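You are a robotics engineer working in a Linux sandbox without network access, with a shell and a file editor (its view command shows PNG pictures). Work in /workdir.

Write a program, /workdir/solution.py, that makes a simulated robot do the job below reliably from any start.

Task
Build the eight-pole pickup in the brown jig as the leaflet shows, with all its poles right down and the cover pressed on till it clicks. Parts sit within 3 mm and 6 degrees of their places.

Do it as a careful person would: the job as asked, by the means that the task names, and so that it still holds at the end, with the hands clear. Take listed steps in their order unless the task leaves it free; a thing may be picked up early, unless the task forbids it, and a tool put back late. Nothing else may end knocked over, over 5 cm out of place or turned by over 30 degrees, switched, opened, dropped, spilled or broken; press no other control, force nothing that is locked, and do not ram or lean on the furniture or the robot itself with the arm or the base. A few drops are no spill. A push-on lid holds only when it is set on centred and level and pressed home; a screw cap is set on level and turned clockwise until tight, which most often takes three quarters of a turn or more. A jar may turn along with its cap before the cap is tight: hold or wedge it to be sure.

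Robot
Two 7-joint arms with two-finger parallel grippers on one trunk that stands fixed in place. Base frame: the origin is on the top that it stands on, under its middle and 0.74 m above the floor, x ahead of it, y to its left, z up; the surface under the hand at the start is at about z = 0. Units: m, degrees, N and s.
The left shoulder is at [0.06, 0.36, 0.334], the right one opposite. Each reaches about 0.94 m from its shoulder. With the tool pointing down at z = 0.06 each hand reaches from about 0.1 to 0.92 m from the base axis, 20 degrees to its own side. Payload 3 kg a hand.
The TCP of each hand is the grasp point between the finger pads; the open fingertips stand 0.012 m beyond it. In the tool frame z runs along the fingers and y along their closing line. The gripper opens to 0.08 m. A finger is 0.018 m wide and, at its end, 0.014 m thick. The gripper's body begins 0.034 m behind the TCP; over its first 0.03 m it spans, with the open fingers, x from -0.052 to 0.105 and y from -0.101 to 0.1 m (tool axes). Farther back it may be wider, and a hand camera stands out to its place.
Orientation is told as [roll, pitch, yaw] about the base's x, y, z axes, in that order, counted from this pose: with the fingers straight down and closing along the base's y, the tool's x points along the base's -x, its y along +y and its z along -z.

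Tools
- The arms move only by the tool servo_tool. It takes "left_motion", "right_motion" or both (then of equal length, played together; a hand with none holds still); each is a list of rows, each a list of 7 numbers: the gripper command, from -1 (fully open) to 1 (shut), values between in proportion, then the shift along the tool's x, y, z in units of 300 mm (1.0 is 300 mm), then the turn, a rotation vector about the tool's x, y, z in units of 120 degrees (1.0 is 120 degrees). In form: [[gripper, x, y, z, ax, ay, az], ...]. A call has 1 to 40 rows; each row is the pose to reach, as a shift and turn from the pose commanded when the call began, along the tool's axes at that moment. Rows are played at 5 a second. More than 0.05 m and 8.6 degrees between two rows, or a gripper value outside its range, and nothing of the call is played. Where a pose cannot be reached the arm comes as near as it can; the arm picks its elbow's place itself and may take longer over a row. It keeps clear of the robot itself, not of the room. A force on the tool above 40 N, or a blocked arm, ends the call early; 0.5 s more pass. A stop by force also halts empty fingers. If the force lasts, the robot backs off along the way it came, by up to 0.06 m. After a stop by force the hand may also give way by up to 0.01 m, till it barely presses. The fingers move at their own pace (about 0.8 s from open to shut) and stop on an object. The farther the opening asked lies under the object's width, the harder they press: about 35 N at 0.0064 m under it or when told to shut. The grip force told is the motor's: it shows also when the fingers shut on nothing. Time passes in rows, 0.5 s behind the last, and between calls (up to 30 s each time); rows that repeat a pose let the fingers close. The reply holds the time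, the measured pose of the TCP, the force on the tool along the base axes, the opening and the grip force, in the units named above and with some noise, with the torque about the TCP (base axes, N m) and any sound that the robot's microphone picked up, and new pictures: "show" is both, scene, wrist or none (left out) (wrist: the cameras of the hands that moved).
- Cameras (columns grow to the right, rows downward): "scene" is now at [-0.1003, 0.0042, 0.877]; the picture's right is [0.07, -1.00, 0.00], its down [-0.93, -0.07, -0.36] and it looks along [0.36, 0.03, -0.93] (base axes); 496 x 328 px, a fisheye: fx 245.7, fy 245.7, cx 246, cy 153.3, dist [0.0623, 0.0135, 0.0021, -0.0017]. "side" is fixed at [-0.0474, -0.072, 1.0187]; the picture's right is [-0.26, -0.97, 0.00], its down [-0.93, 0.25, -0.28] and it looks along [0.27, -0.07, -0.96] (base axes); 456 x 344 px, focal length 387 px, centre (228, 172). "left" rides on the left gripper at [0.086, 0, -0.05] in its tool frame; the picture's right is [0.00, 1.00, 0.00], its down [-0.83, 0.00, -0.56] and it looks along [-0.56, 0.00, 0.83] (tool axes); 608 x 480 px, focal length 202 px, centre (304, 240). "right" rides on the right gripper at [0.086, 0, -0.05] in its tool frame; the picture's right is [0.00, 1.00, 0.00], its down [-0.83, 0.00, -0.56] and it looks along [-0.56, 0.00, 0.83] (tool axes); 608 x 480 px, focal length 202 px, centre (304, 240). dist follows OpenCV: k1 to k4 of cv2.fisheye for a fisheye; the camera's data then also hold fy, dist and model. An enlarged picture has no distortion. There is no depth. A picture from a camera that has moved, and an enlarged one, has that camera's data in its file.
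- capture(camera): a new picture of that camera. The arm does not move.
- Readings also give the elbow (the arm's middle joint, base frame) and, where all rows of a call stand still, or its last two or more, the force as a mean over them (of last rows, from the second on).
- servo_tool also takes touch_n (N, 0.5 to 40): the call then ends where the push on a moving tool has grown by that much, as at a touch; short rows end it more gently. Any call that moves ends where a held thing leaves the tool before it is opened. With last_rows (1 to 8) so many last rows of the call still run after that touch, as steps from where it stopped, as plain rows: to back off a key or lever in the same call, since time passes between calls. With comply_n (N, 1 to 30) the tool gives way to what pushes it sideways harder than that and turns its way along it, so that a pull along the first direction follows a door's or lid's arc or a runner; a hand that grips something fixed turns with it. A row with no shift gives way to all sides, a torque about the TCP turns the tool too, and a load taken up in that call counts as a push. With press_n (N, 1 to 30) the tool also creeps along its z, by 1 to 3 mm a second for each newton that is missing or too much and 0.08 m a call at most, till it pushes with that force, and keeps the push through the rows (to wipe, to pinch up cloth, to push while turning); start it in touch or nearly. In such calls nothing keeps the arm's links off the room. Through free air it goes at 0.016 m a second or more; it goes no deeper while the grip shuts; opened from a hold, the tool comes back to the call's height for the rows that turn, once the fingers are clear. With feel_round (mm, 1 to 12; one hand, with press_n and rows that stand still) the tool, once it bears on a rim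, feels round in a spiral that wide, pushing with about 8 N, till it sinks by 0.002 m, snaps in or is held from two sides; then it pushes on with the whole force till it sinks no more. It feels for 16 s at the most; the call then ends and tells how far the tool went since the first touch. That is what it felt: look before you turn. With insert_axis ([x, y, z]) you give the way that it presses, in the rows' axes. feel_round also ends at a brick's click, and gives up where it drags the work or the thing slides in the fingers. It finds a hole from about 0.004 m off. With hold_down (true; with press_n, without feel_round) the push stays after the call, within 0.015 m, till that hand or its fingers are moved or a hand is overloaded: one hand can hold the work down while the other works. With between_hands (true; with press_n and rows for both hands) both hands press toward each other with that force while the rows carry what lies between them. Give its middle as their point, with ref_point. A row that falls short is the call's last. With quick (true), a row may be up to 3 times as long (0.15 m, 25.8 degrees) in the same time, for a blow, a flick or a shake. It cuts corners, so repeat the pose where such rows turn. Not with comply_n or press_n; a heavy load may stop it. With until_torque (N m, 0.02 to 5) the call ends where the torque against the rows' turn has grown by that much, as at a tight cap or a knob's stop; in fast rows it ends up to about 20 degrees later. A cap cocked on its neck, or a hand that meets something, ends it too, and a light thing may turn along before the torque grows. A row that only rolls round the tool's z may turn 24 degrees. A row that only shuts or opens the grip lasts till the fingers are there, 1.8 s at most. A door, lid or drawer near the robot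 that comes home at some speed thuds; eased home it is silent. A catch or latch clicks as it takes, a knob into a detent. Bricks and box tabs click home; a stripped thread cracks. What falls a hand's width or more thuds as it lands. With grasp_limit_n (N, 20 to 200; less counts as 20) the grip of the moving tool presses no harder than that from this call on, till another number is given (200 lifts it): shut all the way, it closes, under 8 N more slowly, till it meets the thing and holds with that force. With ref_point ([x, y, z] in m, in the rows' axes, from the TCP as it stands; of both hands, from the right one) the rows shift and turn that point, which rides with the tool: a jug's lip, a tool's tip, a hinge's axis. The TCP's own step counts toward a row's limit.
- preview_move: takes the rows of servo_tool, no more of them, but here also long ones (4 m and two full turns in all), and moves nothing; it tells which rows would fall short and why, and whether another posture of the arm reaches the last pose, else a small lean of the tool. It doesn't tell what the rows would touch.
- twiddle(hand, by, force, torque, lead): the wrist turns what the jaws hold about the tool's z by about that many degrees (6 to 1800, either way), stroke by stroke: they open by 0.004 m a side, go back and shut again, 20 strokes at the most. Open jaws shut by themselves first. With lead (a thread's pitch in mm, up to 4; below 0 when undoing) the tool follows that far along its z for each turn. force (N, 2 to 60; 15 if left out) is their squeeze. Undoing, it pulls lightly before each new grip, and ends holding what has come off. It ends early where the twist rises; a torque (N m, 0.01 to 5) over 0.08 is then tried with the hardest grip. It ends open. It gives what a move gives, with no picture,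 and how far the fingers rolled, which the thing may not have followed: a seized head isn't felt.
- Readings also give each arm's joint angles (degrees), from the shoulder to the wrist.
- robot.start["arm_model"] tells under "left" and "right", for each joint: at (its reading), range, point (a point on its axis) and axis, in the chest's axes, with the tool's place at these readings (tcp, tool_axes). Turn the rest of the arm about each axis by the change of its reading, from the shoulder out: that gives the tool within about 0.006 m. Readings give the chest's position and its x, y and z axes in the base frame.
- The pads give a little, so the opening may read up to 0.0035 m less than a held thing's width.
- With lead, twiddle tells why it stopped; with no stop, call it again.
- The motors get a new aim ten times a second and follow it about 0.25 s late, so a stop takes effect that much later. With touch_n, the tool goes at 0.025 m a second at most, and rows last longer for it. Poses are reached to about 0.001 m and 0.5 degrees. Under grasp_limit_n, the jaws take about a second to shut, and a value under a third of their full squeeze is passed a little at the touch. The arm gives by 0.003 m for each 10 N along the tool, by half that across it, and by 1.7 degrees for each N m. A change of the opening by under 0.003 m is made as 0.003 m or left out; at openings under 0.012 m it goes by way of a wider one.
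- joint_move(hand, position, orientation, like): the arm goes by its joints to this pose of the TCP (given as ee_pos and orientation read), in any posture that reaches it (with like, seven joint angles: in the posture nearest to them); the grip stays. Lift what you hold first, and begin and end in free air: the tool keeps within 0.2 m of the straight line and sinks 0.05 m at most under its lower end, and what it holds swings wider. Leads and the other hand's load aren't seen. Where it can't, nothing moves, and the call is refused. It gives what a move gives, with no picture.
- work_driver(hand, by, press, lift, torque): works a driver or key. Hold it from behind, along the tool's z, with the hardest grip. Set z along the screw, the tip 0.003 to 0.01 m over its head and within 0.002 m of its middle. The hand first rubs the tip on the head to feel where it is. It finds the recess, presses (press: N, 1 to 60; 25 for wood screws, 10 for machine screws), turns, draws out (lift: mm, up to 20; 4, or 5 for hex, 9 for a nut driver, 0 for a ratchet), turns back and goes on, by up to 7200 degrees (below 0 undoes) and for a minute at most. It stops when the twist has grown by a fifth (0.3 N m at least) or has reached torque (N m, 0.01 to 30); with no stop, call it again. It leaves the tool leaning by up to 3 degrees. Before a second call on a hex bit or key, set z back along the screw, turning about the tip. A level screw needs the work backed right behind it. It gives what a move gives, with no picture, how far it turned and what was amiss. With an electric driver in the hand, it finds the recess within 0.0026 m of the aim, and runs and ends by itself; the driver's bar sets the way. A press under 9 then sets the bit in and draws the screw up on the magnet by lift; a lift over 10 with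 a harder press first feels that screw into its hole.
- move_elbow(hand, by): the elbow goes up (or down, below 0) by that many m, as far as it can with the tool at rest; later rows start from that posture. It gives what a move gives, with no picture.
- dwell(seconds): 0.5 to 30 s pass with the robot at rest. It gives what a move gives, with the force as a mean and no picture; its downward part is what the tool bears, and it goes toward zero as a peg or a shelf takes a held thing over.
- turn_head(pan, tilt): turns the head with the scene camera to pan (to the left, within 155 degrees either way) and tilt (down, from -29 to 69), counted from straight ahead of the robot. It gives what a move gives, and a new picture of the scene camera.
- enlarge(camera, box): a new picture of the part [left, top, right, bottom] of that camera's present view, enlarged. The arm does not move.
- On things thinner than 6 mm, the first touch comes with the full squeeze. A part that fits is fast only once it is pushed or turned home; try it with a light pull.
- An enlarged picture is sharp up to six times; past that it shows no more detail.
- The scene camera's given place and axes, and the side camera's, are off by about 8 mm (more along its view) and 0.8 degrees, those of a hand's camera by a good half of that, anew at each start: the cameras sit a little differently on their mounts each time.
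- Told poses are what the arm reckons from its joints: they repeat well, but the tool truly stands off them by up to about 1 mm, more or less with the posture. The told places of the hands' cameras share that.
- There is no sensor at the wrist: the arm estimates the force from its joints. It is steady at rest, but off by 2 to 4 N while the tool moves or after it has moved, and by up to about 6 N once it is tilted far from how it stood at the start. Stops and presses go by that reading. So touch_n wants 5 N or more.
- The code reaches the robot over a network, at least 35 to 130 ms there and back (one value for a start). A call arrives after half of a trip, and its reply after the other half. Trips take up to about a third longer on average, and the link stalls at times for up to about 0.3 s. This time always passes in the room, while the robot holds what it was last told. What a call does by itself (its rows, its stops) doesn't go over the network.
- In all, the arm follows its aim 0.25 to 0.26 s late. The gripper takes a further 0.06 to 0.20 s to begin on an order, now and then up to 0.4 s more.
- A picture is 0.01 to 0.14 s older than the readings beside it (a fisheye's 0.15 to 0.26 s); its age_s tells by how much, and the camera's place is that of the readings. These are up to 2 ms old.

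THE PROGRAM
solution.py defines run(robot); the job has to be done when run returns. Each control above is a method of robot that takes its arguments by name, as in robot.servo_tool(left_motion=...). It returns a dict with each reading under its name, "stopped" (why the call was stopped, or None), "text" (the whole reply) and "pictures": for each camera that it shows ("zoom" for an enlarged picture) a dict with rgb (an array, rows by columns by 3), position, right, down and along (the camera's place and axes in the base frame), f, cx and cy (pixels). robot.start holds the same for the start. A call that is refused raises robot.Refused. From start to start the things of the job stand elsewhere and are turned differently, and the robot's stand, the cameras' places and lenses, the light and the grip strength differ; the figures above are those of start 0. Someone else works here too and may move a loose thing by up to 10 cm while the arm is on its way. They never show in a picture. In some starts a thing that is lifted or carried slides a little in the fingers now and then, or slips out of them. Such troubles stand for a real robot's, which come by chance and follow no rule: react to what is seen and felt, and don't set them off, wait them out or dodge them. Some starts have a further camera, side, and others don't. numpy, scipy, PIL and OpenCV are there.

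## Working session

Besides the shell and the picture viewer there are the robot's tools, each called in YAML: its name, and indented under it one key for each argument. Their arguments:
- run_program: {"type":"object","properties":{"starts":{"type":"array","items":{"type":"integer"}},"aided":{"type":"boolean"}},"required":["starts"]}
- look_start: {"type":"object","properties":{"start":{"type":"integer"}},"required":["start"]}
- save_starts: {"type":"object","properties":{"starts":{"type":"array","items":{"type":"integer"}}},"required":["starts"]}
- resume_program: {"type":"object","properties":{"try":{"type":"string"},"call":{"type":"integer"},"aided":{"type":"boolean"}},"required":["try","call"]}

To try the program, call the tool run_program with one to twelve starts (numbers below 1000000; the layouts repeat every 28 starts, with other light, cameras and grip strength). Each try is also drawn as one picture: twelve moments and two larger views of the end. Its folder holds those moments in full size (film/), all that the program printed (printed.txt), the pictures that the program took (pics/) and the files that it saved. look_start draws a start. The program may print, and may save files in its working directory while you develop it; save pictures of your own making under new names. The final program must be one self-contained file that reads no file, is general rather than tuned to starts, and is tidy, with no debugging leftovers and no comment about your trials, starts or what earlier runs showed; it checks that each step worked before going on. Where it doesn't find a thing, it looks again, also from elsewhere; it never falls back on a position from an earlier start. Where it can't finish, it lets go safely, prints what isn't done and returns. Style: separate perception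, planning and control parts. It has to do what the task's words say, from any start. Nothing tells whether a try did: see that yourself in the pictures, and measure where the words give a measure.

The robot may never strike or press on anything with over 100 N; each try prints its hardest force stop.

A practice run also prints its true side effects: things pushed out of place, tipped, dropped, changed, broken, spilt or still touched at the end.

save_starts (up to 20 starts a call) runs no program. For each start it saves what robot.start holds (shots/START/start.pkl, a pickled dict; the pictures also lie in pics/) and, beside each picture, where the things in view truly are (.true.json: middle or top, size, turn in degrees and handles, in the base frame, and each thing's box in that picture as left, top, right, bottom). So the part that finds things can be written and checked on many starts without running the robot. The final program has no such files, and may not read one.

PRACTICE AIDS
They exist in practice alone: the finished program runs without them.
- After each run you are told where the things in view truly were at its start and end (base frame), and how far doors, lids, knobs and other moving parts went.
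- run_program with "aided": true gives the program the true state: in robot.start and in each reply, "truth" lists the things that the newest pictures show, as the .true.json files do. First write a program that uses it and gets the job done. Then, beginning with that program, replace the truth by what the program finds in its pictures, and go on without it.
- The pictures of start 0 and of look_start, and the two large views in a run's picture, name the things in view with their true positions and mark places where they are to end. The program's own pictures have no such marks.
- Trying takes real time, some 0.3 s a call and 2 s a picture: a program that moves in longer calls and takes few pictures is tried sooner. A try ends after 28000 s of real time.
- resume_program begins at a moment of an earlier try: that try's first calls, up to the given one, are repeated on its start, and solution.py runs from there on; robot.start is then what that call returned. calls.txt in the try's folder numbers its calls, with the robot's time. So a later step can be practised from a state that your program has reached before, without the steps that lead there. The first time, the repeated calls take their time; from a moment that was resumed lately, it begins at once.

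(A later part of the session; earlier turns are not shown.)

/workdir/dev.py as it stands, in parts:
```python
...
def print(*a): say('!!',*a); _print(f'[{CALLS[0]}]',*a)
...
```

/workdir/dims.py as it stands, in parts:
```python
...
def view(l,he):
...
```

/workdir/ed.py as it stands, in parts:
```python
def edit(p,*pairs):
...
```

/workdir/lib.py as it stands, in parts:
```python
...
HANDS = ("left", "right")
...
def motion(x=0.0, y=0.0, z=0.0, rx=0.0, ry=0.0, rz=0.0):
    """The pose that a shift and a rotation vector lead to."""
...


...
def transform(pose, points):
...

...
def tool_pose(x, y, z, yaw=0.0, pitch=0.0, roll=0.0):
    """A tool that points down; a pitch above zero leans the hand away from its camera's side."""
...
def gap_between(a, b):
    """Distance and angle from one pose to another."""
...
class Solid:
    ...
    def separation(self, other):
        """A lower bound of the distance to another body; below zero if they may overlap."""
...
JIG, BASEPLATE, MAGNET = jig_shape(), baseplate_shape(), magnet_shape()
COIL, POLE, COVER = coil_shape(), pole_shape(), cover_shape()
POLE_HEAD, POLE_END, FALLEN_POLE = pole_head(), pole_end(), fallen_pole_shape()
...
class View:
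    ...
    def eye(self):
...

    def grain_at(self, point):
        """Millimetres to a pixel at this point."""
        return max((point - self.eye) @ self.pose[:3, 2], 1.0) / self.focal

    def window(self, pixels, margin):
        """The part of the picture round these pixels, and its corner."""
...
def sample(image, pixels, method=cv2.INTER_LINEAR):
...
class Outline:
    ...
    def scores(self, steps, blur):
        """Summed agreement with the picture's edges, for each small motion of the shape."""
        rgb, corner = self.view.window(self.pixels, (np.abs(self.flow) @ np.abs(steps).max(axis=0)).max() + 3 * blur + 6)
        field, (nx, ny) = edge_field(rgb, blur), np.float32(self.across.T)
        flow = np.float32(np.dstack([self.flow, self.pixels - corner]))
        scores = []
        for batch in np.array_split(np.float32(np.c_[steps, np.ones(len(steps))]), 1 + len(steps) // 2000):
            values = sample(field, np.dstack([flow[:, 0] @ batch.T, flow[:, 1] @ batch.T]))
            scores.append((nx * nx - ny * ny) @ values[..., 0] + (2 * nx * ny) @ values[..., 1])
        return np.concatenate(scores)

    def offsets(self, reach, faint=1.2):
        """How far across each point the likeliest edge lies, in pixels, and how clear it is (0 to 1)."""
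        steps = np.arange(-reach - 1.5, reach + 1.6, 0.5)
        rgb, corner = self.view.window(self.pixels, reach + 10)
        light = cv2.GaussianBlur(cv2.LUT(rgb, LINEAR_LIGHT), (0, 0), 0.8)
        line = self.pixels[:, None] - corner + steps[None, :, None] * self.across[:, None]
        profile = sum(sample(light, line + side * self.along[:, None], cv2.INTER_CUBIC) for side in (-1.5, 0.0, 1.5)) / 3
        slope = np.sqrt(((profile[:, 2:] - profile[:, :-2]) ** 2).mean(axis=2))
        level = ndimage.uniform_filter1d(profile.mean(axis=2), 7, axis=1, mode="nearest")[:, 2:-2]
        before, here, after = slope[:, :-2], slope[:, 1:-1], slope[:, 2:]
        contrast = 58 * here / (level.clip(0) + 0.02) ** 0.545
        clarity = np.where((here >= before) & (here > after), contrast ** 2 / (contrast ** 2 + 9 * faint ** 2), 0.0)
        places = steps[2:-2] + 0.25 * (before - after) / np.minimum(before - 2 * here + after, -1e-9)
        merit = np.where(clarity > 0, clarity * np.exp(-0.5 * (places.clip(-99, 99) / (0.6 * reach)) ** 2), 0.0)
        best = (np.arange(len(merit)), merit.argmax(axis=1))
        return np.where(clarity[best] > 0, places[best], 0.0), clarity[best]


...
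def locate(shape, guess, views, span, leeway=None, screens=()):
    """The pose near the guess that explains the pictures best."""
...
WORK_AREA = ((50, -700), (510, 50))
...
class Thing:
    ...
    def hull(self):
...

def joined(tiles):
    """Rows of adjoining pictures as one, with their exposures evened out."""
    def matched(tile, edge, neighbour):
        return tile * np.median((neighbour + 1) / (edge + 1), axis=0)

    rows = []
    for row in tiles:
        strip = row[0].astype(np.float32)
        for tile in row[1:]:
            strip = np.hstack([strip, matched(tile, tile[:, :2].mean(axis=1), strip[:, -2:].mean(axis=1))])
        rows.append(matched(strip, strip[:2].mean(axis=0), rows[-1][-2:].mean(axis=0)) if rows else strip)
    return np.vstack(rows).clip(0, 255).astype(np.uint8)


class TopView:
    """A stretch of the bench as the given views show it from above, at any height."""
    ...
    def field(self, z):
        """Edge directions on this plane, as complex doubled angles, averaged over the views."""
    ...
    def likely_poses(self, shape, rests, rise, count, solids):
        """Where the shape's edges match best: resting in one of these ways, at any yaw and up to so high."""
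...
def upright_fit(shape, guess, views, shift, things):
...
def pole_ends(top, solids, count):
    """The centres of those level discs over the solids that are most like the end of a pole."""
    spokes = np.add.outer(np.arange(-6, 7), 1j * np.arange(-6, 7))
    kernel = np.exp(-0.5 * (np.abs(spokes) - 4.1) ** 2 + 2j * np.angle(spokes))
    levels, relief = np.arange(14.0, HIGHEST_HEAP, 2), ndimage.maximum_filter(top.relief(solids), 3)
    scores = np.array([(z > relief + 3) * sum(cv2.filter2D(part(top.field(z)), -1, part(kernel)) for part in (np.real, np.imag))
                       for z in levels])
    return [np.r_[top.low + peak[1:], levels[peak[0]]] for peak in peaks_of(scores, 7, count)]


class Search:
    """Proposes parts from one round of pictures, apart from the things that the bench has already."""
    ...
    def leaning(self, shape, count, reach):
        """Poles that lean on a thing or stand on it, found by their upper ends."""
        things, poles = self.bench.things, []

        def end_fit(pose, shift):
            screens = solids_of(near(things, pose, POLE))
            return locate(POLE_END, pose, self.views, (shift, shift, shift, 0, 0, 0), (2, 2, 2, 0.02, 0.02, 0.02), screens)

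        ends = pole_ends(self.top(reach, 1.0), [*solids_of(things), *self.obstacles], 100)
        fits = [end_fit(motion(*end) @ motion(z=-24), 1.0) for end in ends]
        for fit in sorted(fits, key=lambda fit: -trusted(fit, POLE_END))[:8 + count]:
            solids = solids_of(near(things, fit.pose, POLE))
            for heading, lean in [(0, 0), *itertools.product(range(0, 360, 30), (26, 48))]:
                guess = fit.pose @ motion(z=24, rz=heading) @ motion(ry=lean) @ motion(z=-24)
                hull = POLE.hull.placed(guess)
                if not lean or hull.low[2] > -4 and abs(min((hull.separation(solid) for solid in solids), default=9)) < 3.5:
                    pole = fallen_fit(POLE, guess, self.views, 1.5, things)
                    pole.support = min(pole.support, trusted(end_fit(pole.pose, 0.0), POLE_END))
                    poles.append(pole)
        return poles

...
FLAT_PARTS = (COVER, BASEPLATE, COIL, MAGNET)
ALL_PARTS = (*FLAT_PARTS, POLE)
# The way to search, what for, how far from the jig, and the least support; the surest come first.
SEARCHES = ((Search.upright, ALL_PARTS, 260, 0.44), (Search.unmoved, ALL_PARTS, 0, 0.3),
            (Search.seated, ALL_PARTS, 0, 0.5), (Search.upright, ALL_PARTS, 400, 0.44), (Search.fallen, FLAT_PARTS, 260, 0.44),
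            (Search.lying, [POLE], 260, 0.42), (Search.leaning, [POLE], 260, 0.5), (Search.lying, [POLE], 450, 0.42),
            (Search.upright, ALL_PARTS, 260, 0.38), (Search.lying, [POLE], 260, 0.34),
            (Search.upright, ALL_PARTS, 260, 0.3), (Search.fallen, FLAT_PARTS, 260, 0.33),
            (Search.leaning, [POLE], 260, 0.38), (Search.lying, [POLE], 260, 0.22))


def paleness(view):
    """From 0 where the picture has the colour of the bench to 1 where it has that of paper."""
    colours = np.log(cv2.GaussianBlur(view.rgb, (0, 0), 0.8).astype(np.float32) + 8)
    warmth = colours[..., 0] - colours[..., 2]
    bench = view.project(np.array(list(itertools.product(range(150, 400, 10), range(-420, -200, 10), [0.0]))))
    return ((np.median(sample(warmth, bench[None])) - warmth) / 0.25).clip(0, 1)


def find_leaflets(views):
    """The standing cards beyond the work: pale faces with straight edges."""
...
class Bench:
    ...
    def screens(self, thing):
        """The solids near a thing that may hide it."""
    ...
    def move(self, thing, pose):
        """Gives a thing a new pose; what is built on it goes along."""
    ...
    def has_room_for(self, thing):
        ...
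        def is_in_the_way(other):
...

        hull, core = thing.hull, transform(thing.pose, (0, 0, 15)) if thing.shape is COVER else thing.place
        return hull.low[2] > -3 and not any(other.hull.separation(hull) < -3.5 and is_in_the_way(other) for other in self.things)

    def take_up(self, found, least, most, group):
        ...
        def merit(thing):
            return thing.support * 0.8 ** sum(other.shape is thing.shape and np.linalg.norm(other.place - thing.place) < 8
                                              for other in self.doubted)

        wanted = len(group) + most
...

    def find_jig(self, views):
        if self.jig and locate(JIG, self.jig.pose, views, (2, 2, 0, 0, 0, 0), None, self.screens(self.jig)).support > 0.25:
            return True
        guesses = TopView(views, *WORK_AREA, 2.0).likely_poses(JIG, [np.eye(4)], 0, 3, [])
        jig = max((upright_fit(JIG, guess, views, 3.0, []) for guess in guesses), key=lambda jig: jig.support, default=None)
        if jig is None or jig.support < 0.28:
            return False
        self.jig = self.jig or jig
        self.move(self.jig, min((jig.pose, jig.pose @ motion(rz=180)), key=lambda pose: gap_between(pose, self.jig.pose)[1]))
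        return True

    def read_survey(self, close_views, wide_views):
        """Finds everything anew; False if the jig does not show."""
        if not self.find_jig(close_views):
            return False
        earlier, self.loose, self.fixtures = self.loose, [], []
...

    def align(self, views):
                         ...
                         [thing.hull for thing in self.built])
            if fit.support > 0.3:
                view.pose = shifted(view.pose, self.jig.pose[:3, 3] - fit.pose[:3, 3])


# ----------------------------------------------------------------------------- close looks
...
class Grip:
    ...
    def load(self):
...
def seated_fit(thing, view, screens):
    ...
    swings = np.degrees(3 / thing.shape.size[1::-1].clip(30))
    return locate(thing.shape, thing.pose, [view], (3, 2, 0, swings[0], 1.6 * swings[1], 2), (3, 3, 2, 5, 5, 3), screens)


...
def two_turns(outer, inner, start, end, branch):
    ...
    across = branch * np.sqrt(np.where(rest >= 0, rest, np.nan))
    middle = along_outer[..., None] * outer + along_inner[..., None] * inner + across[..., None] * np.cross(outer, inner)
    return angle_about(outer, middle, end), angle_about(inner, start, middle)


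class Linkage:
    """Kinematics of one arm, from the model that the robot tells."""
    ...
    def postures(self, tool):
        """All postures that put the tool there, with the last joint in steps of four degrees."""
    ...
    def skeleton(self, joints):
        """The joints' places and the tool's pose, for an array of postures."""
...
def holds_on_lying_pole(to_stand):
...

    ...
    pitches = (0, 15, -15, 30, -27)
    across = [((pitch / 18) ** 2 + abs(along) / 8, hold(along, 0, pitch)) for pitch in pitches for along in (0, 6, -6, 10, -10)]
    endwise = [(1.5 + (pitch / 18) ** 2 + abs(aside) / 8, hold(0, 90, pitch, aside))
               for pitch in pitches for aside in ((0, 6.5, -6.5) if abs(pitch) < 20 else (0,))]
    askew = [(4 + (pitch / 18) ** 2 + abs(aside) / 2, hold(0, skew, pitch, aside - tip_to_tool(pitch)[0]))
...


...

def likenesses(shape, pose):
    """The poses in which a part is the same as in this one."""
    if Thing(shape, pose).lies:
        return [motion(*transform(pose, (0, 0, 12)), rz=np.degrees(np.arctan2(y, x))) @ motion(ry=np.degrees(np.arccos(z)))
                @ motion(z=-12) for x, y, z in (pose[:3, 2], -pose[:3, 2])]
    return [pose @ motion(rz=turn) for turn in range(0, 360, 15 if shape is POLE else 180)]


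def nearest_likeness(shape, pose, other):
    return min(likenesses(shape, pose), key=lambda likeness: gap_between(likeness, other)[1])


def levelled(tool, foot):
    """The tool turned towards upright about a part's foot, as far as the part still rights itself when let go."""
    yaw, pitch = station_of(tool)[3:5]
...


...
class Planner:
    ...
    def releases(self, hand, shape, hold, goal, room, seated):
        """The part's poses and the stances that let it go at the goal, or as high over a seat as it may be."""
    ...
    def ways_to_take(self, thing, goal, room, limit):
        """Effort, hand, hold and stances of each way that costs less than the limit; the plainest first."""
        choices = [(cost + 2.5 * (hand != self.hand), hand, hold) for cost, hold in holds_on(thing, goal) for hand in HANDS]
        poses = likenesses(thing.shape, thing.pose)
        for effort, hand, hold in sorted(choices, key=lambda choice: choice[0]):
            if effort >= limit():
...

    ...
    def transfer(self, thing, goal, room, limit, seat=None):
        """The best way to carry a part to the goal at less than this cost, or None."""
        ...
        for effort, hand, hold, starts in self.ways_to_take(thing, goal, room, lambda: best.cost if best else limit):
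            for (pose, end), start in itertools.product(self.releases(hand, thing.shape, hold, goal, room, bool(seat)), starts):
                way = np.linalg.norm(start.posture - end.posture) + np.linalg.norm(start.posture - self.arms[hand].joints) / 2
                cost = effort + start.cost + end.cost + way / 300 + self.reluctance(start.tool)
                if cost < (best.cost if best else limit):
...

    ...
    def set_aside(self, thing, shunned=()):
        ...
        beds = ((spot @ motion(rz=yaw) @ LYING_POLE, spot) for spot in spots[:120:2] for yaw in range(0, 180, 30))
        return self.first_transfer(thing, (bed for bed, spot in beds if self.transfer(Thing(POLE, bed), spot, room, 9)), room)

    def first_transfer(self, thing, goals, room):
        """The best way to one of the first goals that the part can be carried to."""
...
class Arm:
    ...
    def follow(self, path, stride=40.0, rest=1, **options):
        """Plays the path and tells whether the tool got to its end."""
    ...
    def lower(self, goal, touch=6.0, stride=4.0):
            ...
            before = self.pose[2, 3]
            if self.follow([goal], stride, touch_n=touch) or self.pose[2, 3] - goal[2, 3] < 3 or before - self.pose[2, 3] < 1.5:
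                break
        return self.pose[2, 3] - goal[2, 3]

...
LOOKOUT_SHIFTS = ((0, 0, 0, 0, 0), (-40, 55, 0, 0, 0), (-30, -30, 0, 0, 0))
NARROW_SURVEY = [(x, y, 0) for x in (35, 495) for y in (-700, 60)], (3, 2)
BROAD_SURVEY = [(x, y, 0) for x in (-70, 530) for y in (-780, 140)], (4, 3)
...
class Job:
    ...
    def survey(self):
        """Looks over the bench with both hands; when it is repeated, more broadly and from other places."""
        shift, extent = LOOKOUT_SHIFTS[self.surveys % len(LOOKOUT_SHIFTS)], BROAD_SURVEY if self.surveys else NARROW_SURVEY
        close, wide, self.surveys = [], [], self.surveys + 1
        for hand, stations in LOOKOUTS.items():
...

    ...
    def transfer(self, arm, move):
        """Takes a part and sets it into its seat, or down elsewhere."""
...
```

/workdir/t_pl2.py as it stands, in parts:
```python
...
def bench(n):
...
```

```bash
cd /workdir; cat mk.sh; ./mk.sh; awk 'length > 120 {print FILENAME": "FNR": "length}' src/*.py; python3 -m pyflakes lib.py 2>&1 | head; cat > q9.py <<'E'
import ast,collections,re
src=open('lib.py').read()
t=ast.parse(src)
defs=[]
for n in ast.walk(t):
    if isinstance(n,(ast.FunctionDef,ast.ClassDef)): defs.append(n.name)
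for n in t.body:
    if isinstance(n,ast.Assign):
        for x in ast.walk(n):
            if isinstance(x,ast.Name) and isinstance(x.ctx,ast.Store): defs.append(x.id)
for n in ast.walk(t):
    if isinstance(n,ast.Attribute) and isinstance(n.ctx,ast.Store): defs.append(n.attr)
loads=collections.Counter()
for n in ast.walk(t):
    if isinstance(n,ast.Name) and isinstance(n.ctx,ast.Load): loads[n.id]+=1
    if isinstance(n,ast.Attribute) and isinstance(n.ctx,ast.Load): loads[n.attr]+=1
print([d for d in set(defs) if not loads[d]])
# unused args / locals
for f in ast.walk(t):
    if isinstance(f,ast.FunctionDef):
        names={n.id for n in ast.walk(f) if isinstance(n,ast.Name) and isinstance(n.ctx,ast.Load)}
        st={n.id for n in ast.walk(f) if isinstance(n,ast.Name) and isinstance(n.ctx,ast.Store)}|{a.arg for a in f.args.args}
        u=st-names-{'_','self','cls'}
        if u: print(f.name,u)
E
python3 q9.py
```

```text
#!/bin/bash
# lib.py = all sections; solution.py = lib + optional extra file
cd /workdir; cat src/[0-9]*.py > lib.py
if [ -n "$1" ]; then cat lib.py "$@" > solution.py; fi
src/30_vision.py: 86: 121
src/30_vision.py: 101: 121
src/40_survey.py: 248: 128
src/40_survey.py: 297: 123
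src/40_survey.py: 306: 124
src/40_survey.py: 334: 127
src/40_survey.py: 480: 129
src/40_survey.py: 485: 122
src/40_survey.py: 494: 123
src/40_survey.py: 497: 124
src/40_survey.py: 501: 125
src/45_inspection.py: 72: 121
src/50_kinematics.py: 27: 121
src/60_planning.py: 302: 128
src/60_planning.py: 322: 123
src/60_planning.py: 378: 124
src/60_planning.py: 396: 128
src/60_planning.py: 397: 126
src/60_planning.py: 451: 126
src/70_control.py: 121: 128
src/80_task.py: 42: 123
python3.13: No module named pyflakes
['grain_at', '__init__', 'run']
as_in {'view'}
unmoved {'reach', 'count'}
seated {'reach', 'count'}
leaning {'shape'}
lying {'shape'}
```

```bash
cd /workdir; cp -r src src_bak31; cat > e1.py <<'E'
from ed import edit
edit('30_vision.py',
'''    def grain_at(self, point):
        """Millimetres to a pixel at this point."""
        return max((point - self.eye) @ self.pose[:3, 2], 1.0) / self.focal

''','',
'''        rgb, corner = self.view.window(self.pixels, (np.abs(self.flow) @ np.abs(steps).max(axis=0)).max() + 3 * blur + 6)
''','''        farthest = (np.abs(self.flow) @ np.abs(steps).max(axis=0)).max()
        rgb, corner = self.view.window(self.pixels, farthest + 3 * blur + 6)
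''',
'''        profile = sum(sample(light, line + side * self.along[:, None], cv2.INTER_CUBIC) for side in (-1.5, 0.0, 1.5)) / 3
''','''        profile = sum(sample(light, line + side * self.along[:, None], cv2.INTER_CUBIC) for side in (-1.5, 0, 1.5)) / 3
''')
edit('40_survey.py',
'''    scores = np.array([(z > relief + 3) * sum(cv2.filter2D(part(top.field(z)), -1, part(kernel)) for part in (np.real, np.imag))
                       for z in levels])
''','''    scores = np.array([sum(cv2.filter2D(part(top.field(z)), -1, part(kernel)) for part in (np.real, np.imag))
                       * (z > relief + 3) for z in levels])
''',
'''            return locate(POLE_END, pose, self.views, (shift, shift, shift, 0, 0, 0), (2, 2, 2, 0.02, 0.02, 0.02), screens)
''','''            return locate(POLE_END, pose, self.views, np.repeat((shift, 0), 3), np.repeat((2, 0.02), 3), screens)
''',
'''                if not lean or hull.low[2] > -4 and abs(min((hull.separation(solid) for solid in solids), default=9)) < 3.5:
''','''                if not lean or hull.low[2] > -4 and abs(min(map(hull.separation, solids), default=9)) < 3.5:
''',
('SEARCHES = (','def paleness'),
'''SEARCHES = ((Search.upright, ALL_PARTS, 260, 0.44),
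            (Search.unmoved, ALL_PARTS, 0, 0.3),
            (Search.seated, ALL_PARTS, 0, 0.5),
            (Search.upright, ALL_PARTS, 400, 0.44),
            (Search.fallen, FLAT_PARTS, 260, 0.44),
            (Search.lying, [POLE], 260, 0.42),
            (Search.leaning, [POLE], 260, 0.5),
            (Search.lying, [POLE], 450, 0.42),
            (Search.upright, ALL_PARTS, 260, 0.38),
            (Search.lying, [POLE], 260, 0.34),
            (Search.upright, ALL_PARTS, 260, 0.3),
            (Search.fallen, FLAT_PARTS, 260, 0.33),
            (Search.leaning, [POLE], 260, 0.38),
            (Search.lying, [POLE], 260, 0.22))


''',
'''        return hull.low[2] > -3 and not any(other.hull.separation(hull) < -3.5 and is_in_the_way(other) for other in self.things)
''','''        overlapped = (other for other in self.things if other.hull.separation(hull) < -3.5)
        return hull.low[2] > -3 and not any(map(is_in_the_way, overlapped))
''',
'''            return thing.support * 0.8 ** sum(other.shape is thing.shape and np.linalg.norm(other.place - thing.place) < 8
                                              for other in self.doubted)
''','''            doubts = sum(other.shape is thing.shape and np.linalg.norm(other.place - thing.place) < 8
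                         for other in self.doubted)
            return thing.support * 0.8 ** doubts
''',
('    def find_jig(self, views):','    def read_survey'),
'''    def find_jig(self, views):
        if self.jig:
            fit = locate(JIG, self.jig.pose, views, (2, 2, 0, 0, 0, 0), screens=self.screens(self.jig))
            if fit.support > 0.25:
                return True
        guesses = TopView(views, *WORK_AREA, 2.0).likely_poses(JIG, [np.eye(4)], 0, 3, [])
        fits = [upright_fit(JIG, guess, views, 3.0, []) for guess in guesses]
        jig = max(fits, key=lambda fit: fit.support, default=None)
        if jig is None or jig.support < 0.28:
            return False
        self.jig = self.jig or jig
        self.move(self.jig, nearest_likeness(JIG, jig.pose, self.jig.pose))
        return True

''',
'''def joined(tiles):''',
'''def likenesses(shape, pose):
    """The poses in which a thing is the same as in this one."""
    if not Thing(shape, pose).lies:
        return [pose @ motion(rz=turn) for turn in range(0, 360, 15 if shape is POLE else 180)]
    middle = transform(pose, (0, 0, 12))
    return [motion(*middle, rz=np.degrees(np.arctan2(y, x))) @ motion(ry=np.degrees(np.arccos(z))) @ motion(z=-12)
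            for x, y, z in (pose[:3, 2], -pose[:3, 2])]


def nearest_likeness(shape, pose, other):
    return min(likenesses(shape, pose), key=lambda likeness: gap_between(likeness, other)[1])


def joined(tiles):''')
edit('45_inspection.py',
'''    return locate(thing.shape, thing.pose, [view], (3, 2, 0, swings[0], 1.6 * swings[1], 2), (3, 3, 2, 5, 5, 3), screens)
''','''    span = (3, 2, 0, swings[0], 1.6 * swings[1], 2)
    return locate(thing.shape, thing.pose, [view], span, (3, 3, 2, 5, 5, 3), screens)
''')
edit('50_kinematics.py',
'''    middle = along_outer[..., None] * outer + along_inner[..., None] * inner + across[..., None] * np.cross(outer, inner)
''','''    middle = np.stack([along_outer, along_inner, across], axis=-1) @ np.array([outer, inner, np.cross(outer, inner)])
''')
edit('60_planning.py',
('def likenesses(shape, pose):','def levelled('),'',
'''    across = [((pitch / 18) ** 2 + abs(along) / 8, hold(along, 0, pitch)) for pitch in pitches for along in (0, 6, -6, 10, -10)]
''','''    across = [((pitch / 18) ** 2 + abs(along) / 8, hold(along, 0, pitch))
              for pitch in pitches for along in (0, 6, -6, 10, -10)]
''',
'''        choices = [(cost + 2.5 * (hand != self.hand), hand, hold) for cost, hold in holds_on(thing, goal) for hand in HANDS]
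''','''        choices = [(cost + 2.5 * (hand != self.hand), hand, hold)
                   for cost, hold in holds_on(thing, goal) for hand in HANDS]
''',
'''            for (pose, end), start in itertools.product(self.releases(hand, thing.shape, hold, goal, room, bool(seat)), starts):
                way = np.linalg.norm(start.posture - end.posture) + np.linalg.norm(start.posture - self.arms[hand].joints) / 2
''','''            releases = self.releases(hand, thing.shape, hold, goal, room, bool(seat))
            for (pose, end), start in itertools.product(releases, starts):
                way = np.linalg.norm(start.posture - [end.posture, self.arms[hand].joints], axis=1) @ (1, 0.5)
''',
'''        return self.first_transfer(thing, (bed for bed, spot in beds if self.transfer(Thing(POLE, bed), spot, room, 9)), room)
''','''        handy = (bed for bed, spot in beds if self.transfer(Thing(POLE, bed), spot, room, 9))
        return self.first_transfer(thing, handy, room)
''')
edit('70_control.py',
'''            if self.follow([goal], stride, touch_n=touch) or self.pose[2, 3] - goal[2, 3] < 3 or before - self.pose[2, 3] < 1.5:
''','''            arrived = self.follow([goal], stride, touch_n=touch)
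            if arrived or self.pose[2, 3] - goal[2, 3] < 3 or before - self.pose[2, 3] < 1.5:
''')
edit('80_task.py',
'''        shift, extent = LOOKOUT_SHIFTS[self.surveys % len(LOOKOUT_SHIFTS)], BROAD_SURVEY if self.surveys else NARROW_SURVEY
''','''        shift = LOOKOUT_SHIFTS[self.surveys % len(LOOKOUT_SHIFTS)]
        extent = BROAD_SURVEY if self.surveys else NARROW_SURVEY
''',
'''        if fit.support > 0.3:
            self.bench.move(thing, fit.pose)
        return fit.support > 0.3
''','''        found = fit.support > (0.2 if thing is self.bench.jig else 0.3)
        if found:
            self.bench.move(thing, fit.pose)
        return found
''')
E
cat ed.py; PYTHONPATH=/workdir python3 e1.py; ./mk.sh; awk 'length > 120 {print FILENAME": "FNR": "length}' src/*.py; python3 q9.py; diff <(cat src_bak31/*.py) lib.py | head -150; cat t_b.py | head -40
```

```text
def edit(p,*pairs):
    s=open('/workdir/src/'+p).read()
    for a,b in zip(pairs[::2],pairs[1::2]):
        if isinstance(a,tuple):
            i=s.index(a[0]); j=s.index(a[1],i) if a[1] else len(s); s=s[:i]+b+s[j:]
        else:
            assert s.count(a)==1,(s.count(a),a); s=s.replace(a,b)
    open('/workdir/src/'+p,'w').write(s)
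['run', '__init__']
as_in {'view'}
unmoved {'count', 'reach'}
seated {'count', 'reach'}
leaning {'shape'}
lying {'shape'}
477,480d476
<     def grain_at(self, point):
<         """Millimetres to a pixel at this point."""
<         return max((point - self.eye) @ self.pose[:3, 2], 1.0) / self.focal
< 
522c518,519
<         rgb, corner = self.view.window(self.pixels, (np.abs(self.flow) @ np.abs(steps).max(axis=0)).max() + 3 * blur + 6)
---
>         farthest = (np.abs(self.flow) @ np.abs(steps).max(axis=0)).max()
>         rgb, corner = self.view.window(self.pixels, farthest + 3 * blur + 6)
537c534
<         profile = sum(sample(light, line + side * self.along[:, None], cv2.INTER_CUBIC) for side in (-1.5, 0.0, 1.5)) / 3
---
>         profile = sum(sample(light, line + side * self.along[:, None], cv2.INTER_CUBIC) for side in (-1.5, 0, 1.5)) / 3
661a659,671
> def likenesses(shape, pose):
>     """The poses in which a thing is the same as in this one."""
>     if not Thing(shape, pose).lies:
>         return [pose @ motion(rz=turn) for turn in range(0, 360, 15 if shape is POLE else 180)]
>     middle = transform(pose, (0, 0, 12))
>     return [motion(*middle, rz=np.degrees(np.arctan2(y, x))) @ motion(ry=np.degrees(np.arccos(z))) @ motion(z=-12)
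>             for x, y, z in (pose[:3, 2], -pose[:3, 2])]
> 
> 
> def nearest_likeness(shape, pose, other):
>     return min(likenesses(shape, pose), key=lambda likeness: gap_between(likeness, other)[1])
> 
> 
851,852c861,862
<     scores = np.array([(z > relief + 3) * sum(cv2.filter2D(part(top.field(z)), -1, part(kernel)) for part in (np.real, np.imag))
<                        for z in levels])
---
>     scores = np.array([sum(cv2.filter2D(part(top.field(z)), -1, part(kernel)) for part in (np.real, np.imag))
>                        * (z > relief + 3) for z in levels])
900c910
<             return locate(POLE_END, pose, self.views, (shift, shift, shift, 0, 0, 0), (2, 2, 2, 0.02, 0.02, 0.02), screens)
---
>             return locate(POLE_END, pose, self.views, np.repeat((shift, 0), 3), np.repeat((2, 0.02), 3), screens)
909c919
<                 if not lean or hull.low[2] > -4 and abs(min((hull.separation(solid) for solid in solids), default=9)) < 3.5:
---
>                 if not lean or hull.low[2] > -4 and abs(min(map(hull.separation, solids), default=9)) < 3.5:
936,941c946,959
< SEARCHES = ((Search.upright, ALL_PARTS, 260, 0.44), (Search.unmoved, ALL_PARTS, 0, 0.3),
<             (Search.seated, ALL_PARTS, 0, 0.5), (Search.upright, ALL_PARTS, 400, 0.44), (Search.fallen, FLAT_PARTS, 260, 0.44),
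<             (Search.lying, [POLE], 260, 0.42), (Search.leaning, [POLE], 260, 0.5), (Search.lying, [POLE], 450, 0.42),
<             (Search.upright, ALL_PARTS, 260, 0.38), (Search.lying, [POLE], 260, 0.34),
<             (Search.upright, ALL_PARTS, 260, 0.3), (Search.fallen, FLAT_PARTS, 260, 0.33),
<             (Search.leaning, [POLE], 260, 0.38), (Search.lying, [POLE], 260, 0.22))
---
> SEARCHES = ((Search.upright, ALL_PARTS, 260, 0.44),
>             (Search.unmoved, ALL_PARTS, 0, 0.3),
>             (Search.seated, ALL_PARTS, 0, 0.5),
>             (Search.upright, ALL_PARTS, 400, 0.44),
>             (Search.fallen, FLAT_PARTS, 260, 0.44),
>             (Search.lying, [POLE], 260, 0.42),
>             (Search.leaning, [POLE], 260, 0.5),
>             (Search.lying, [POLE], 450, 0.42),
>             (Search.upright, ALL_PARTS, 260, 0.38),
>             (Search.lying, [POLE], 260, 0.34),
>             (Search.upright, ALL_PARTS, 260, 0.3),
>             (Search.fallen, FLAT_PARTS, 260, 0.33),
>             (Search.leaning, [POLE], 260, 0.38),
>             (Search.lying, [POLE], 260, 0.22))
1083c1101,1102
<         return hull.low[2] > -3 and not any(other.hull.separation(hull) < -3.5 and is_in_the_way(other) for other in self.things)
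---
>         overlapped = (other for other in self.things if other.hull.separation(hull) < -3.5)
>         return hull.low[2] > -3 and not any(map(is_in_the_way, overlapped))
1088,1089c1107,1109
<             return thing.support * 0.8 ** sum(other.shape is thing.shape and np.linalg.norm(other.place - thing.place) < 8
<                                               for other in self.doubted)
---
>             doubts = sum(other.shape is thing.shape and np.linalg.norm(other.place - thing.place) < 8
>                          for other in self.doubted)
>             return thing.support * 0.8 ** doubts
1097,1098c1117,1120
<         if self.jig and locate(JIG, self.jig.pose, views, (2, 2, 0, 0, 0, 0), None, self.screens(self.jig)).support > 0.25:
<             return True
---
>         if self.jig:
>             fit = locate(JIG, self.jig.pose, views, (2, 2, 0, 0, 0, 0), screens=self.screens(self.jig))
>             if fit.support > 0.25:
>                 return True
1100c1122,1123
<         jig = max((upright_fit(JIG, guess, views, 3.0, []) for guess in guesses), key=lambda jig: jig.support, default=None)
---
>         fits = [upright_fit(JIG, guess, views, 3.0, []) for guess in guesses]
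>         jig = max(fits, key=lambda fit: fit.support, default=None)
1104c1127
<         self.move(self.jig, min((jig.pose, jig.pose @ motion(rz=180)), key=lambda pose: gap_between(pose, self.jig.pose)[1]))
---
>         self.move(self.jig, nearest_likeness(JIG, jig.pose, self.jig.pose))
1202c1225,1226
<     return locate(thing.shape, thing.pose, [view], (3, 2, 0, swings[0], 1.6 * swings[1], 2), (3, 3, 2, 5, 5, 3), screens)
---
>     span = (3, 2, 0, swings[0], 1.6 * swings[1], 2)
>     return locate(thing.shape, thing.pose, [view], span, (3, 3, 2, 5, 5, 3), screens)
1242c1266
<     middle = along_outer[..., None] * outer + along_inner[..., None] * inner + across[..., None] * np.cross(outer, inner)
---
>     middle = np.stack([along_outer, along_inner, across], axis=-1) @ np.array([outer, inner, np.cross(outer, inner)])
1602c1626,1627
<     across = [((pitch / 18) ** 2 + abs(along) / 8, hold(along, 0, pitch)) for pitch in pitches for along in (0, 6, -6, 10, -10)]
---
>     across = [((pitch / 18) ** 2 + abs(along) / 8, hold(along, 0, pitch))
>               for pitch in pitches for along in (0, 6, -6, 10, -10)]
1619,1630d1643
< def likenesses(shape, pose):
<     """The poses in which a part is the same as in this one."""
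<     if Thing(shape, pose).lies:
<         return [motion(*transform(pose, (0, 0, 12)), rz=np.degrees(np.arctan2(y, x))) @ motion(ry=np.degrees(np.arccos(z)))
<                 @ motion(z=-12) for x, y, z in (pose[:3, 2], -pose[:3, 2])]
<     return [pose @ motion(rz=turn) for turn in range(0, 360, 15 if shape is POLE else 180)]
< 
< 
< def nearest_likeness(shape, pose, other):
<     return min(likenesses(shape, pose), key=lambda likeness: gap_between(likeness, other)[1])
< 
< 
1678c1691,1692
<         choices = [(cost + 2.5 * (hand != self.hand), hand, hold) for cost, hold in holds_on(thing, goal) for hand in HANDS]
---
>         choices = [(cost + 2.5 * (hand != self.hand), hand, hold)
>                    for cost, hold in holds_on(thing, goal) for hand in HANDS]
1696,1697c1710,1712
<             for (pose, end), start in itertools.product(self.releases(hand, thing.shape, hold, goal, room, bool(seat)), starts):
<                 way = np.linalg.norm(start.posture - end.posture) + np.linalg.norm(start.posture - self.arms[hand].joints) / 2
---
>             releases = self.releases(hand, thing.shape, hold, goal, room, bool(seat))
>             for (pose, end), start in itertools.product(releases, starts):
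>                 way = np.linalg.norm(start.posture - [end.posture, self.arms[hand].joints], axis=1) @ (1, 0.5)
1751c1766,1767
<         return self.first_transfer(thing, (bed for bed, spot in beds if self.transfer(Thing(POLE, bed), spot, room, 9)), room)
---
>         handy = (bed for bed, spot in beds if self.transfer(Thing(POLE, bed), spot, room, 9))
>         return self.first_transfer(thing, handy, room)
1977c1993,1994
<             if self.follow([goal], stride, touch_n=touch) or self.pose[2, 3] - goal[2, 3] < 3 or before - self.pose[2, 3] < 1.5:
---
>             arrived = self.follow([goal], stride, touch_n=touch)
>             if arrived or self.pose[2, 3] - goal[2, 3] < 3 or before - self.pose[2, 3] < 1.5:
2194c2211,2212
<         shift, extent = LOOKOUT_SHIFTS[self.surveys % len(LOOKOUT_SHIFTS)], BROAD_SURVEY if self.surveys else NARROW_SURVEY
---
>         shift = LOOKOUT_SHIFTS[self.surveys % len(LOOKOUT_SHIFTS)]
>         extent = BROAD_SURVEY if self.surveys else NARROW_SURVEY
2247c2265,2266
<         if fit.support > 0.3:
---
# t_b.py runs/DIR:idx name  -> benches/name.pkl + crop picture round a point
import sys,time,off
from show import *
def save(n,b):
    pickle.dump(dict(jig=b.jig.pose,built=[(t.shape.name,t.pose) for t in b.built],loose=[(t.shape.name,t.pose) for t in b.loose],fixtures=[(t.shape.size,t.pose) for t in b.fixtures],leaflets=[t.pose for t in b.leaflets],guitar=[s.corners for s in b.guitar]),open(f'benches/{n}.pkl','wb'))
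def entry(a):
    d,idx=a.split(':'); return [e for e in load(d) if e['tag']=='survey'][int(idx)]
def bench_of(e):
    b=Bench(); b.jig=Thing(JIG,e['jig']); b.built=[Thing(SH[n],p) for n,p in e['built']]
    for t in b.built:
        if t.shape is POLE: t.mate=min((c for c in b.built if c.shape is COIL),key=lambda c:abs(transform(inverse(c.pose),t.place)[1]))
        else: t.mate=b.jig if t.shape is BASEPLATE else b.built[0]
    return b
def crops(V,things,p,half=130,k=2):
    ims=[]
    for v in V:
        u=v.project(np.array(p,float)); 
        if not v.holds(u,20): continue
        im=cv2.warpAffine(v.rgb[:,:,::-1],np.array([[k,0,k*(half-u[0])],[0,k,k*(half-u[1])]],float),(2*k*half,2*k*half),flags=cv2.INTER_CUBIC)
        for t in things:
            for q in Outline(v,FALLEN_POLE if t.lies else t.shape,t.pose).pixels[::2]: cv2.circle(im,tuple(((q-u+half)*k*16).astype(int).tolist()),12,(0,255,0),-1,cv2.LINE_AA,4)
        ims.append(im)
    return ims
if __name__=='__main__':
    ims=[]
    for a in sys.argv[1:]:
        a,n,xy=a.split('='); e=entry(a); b=bench_of(e); C=[unpack(p) for p in e['close']]; b.read_survey(C,[unpack(p) for p in e['wide']]); save(n,b)
        F=[t for t in b.loose if t.has_fallen]
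        print(n,[(t.shape.name,t.place.round().tolist(),round(tilt_of(t.pose)),round(t.support,2)) for t in F],'missing',[s.name for s,_ in PARTS if b.missing(s)])
        ims+=crops(C,F,[*map(float,xy.split(',')),12],110)[-3:]
    cv2.imwrite('v/a.png',off.tile(ims,3))
```

```bash
cd /workdir; ./mk.sh dev.py; ./py -c "
import lib, pickle, numpy as np
s=pickle.load(open('shots/0/start.pkl','rb'))
L=lib.Linkage(s,'left'); t=lib.tool_pose(300,-100,50,20,10)
j=L.postures(t); print(len(j), np.abs(L.skeleton(j)[1]-t).max())
"; tail -5 solution.py
```

```text
36 0.08526500686929239
_ch=Arm.check_hold
def _check(a):
    if a.opening<a.held_width-3: say('   SLIP',a.hand,station_of(a.pose).round(),'w',round(a.opening,1),'of',round(a.held_width,1),(a.reply['stopped'] or '')[:70])
    _ch(a)
Arm.check_hold=_check
```

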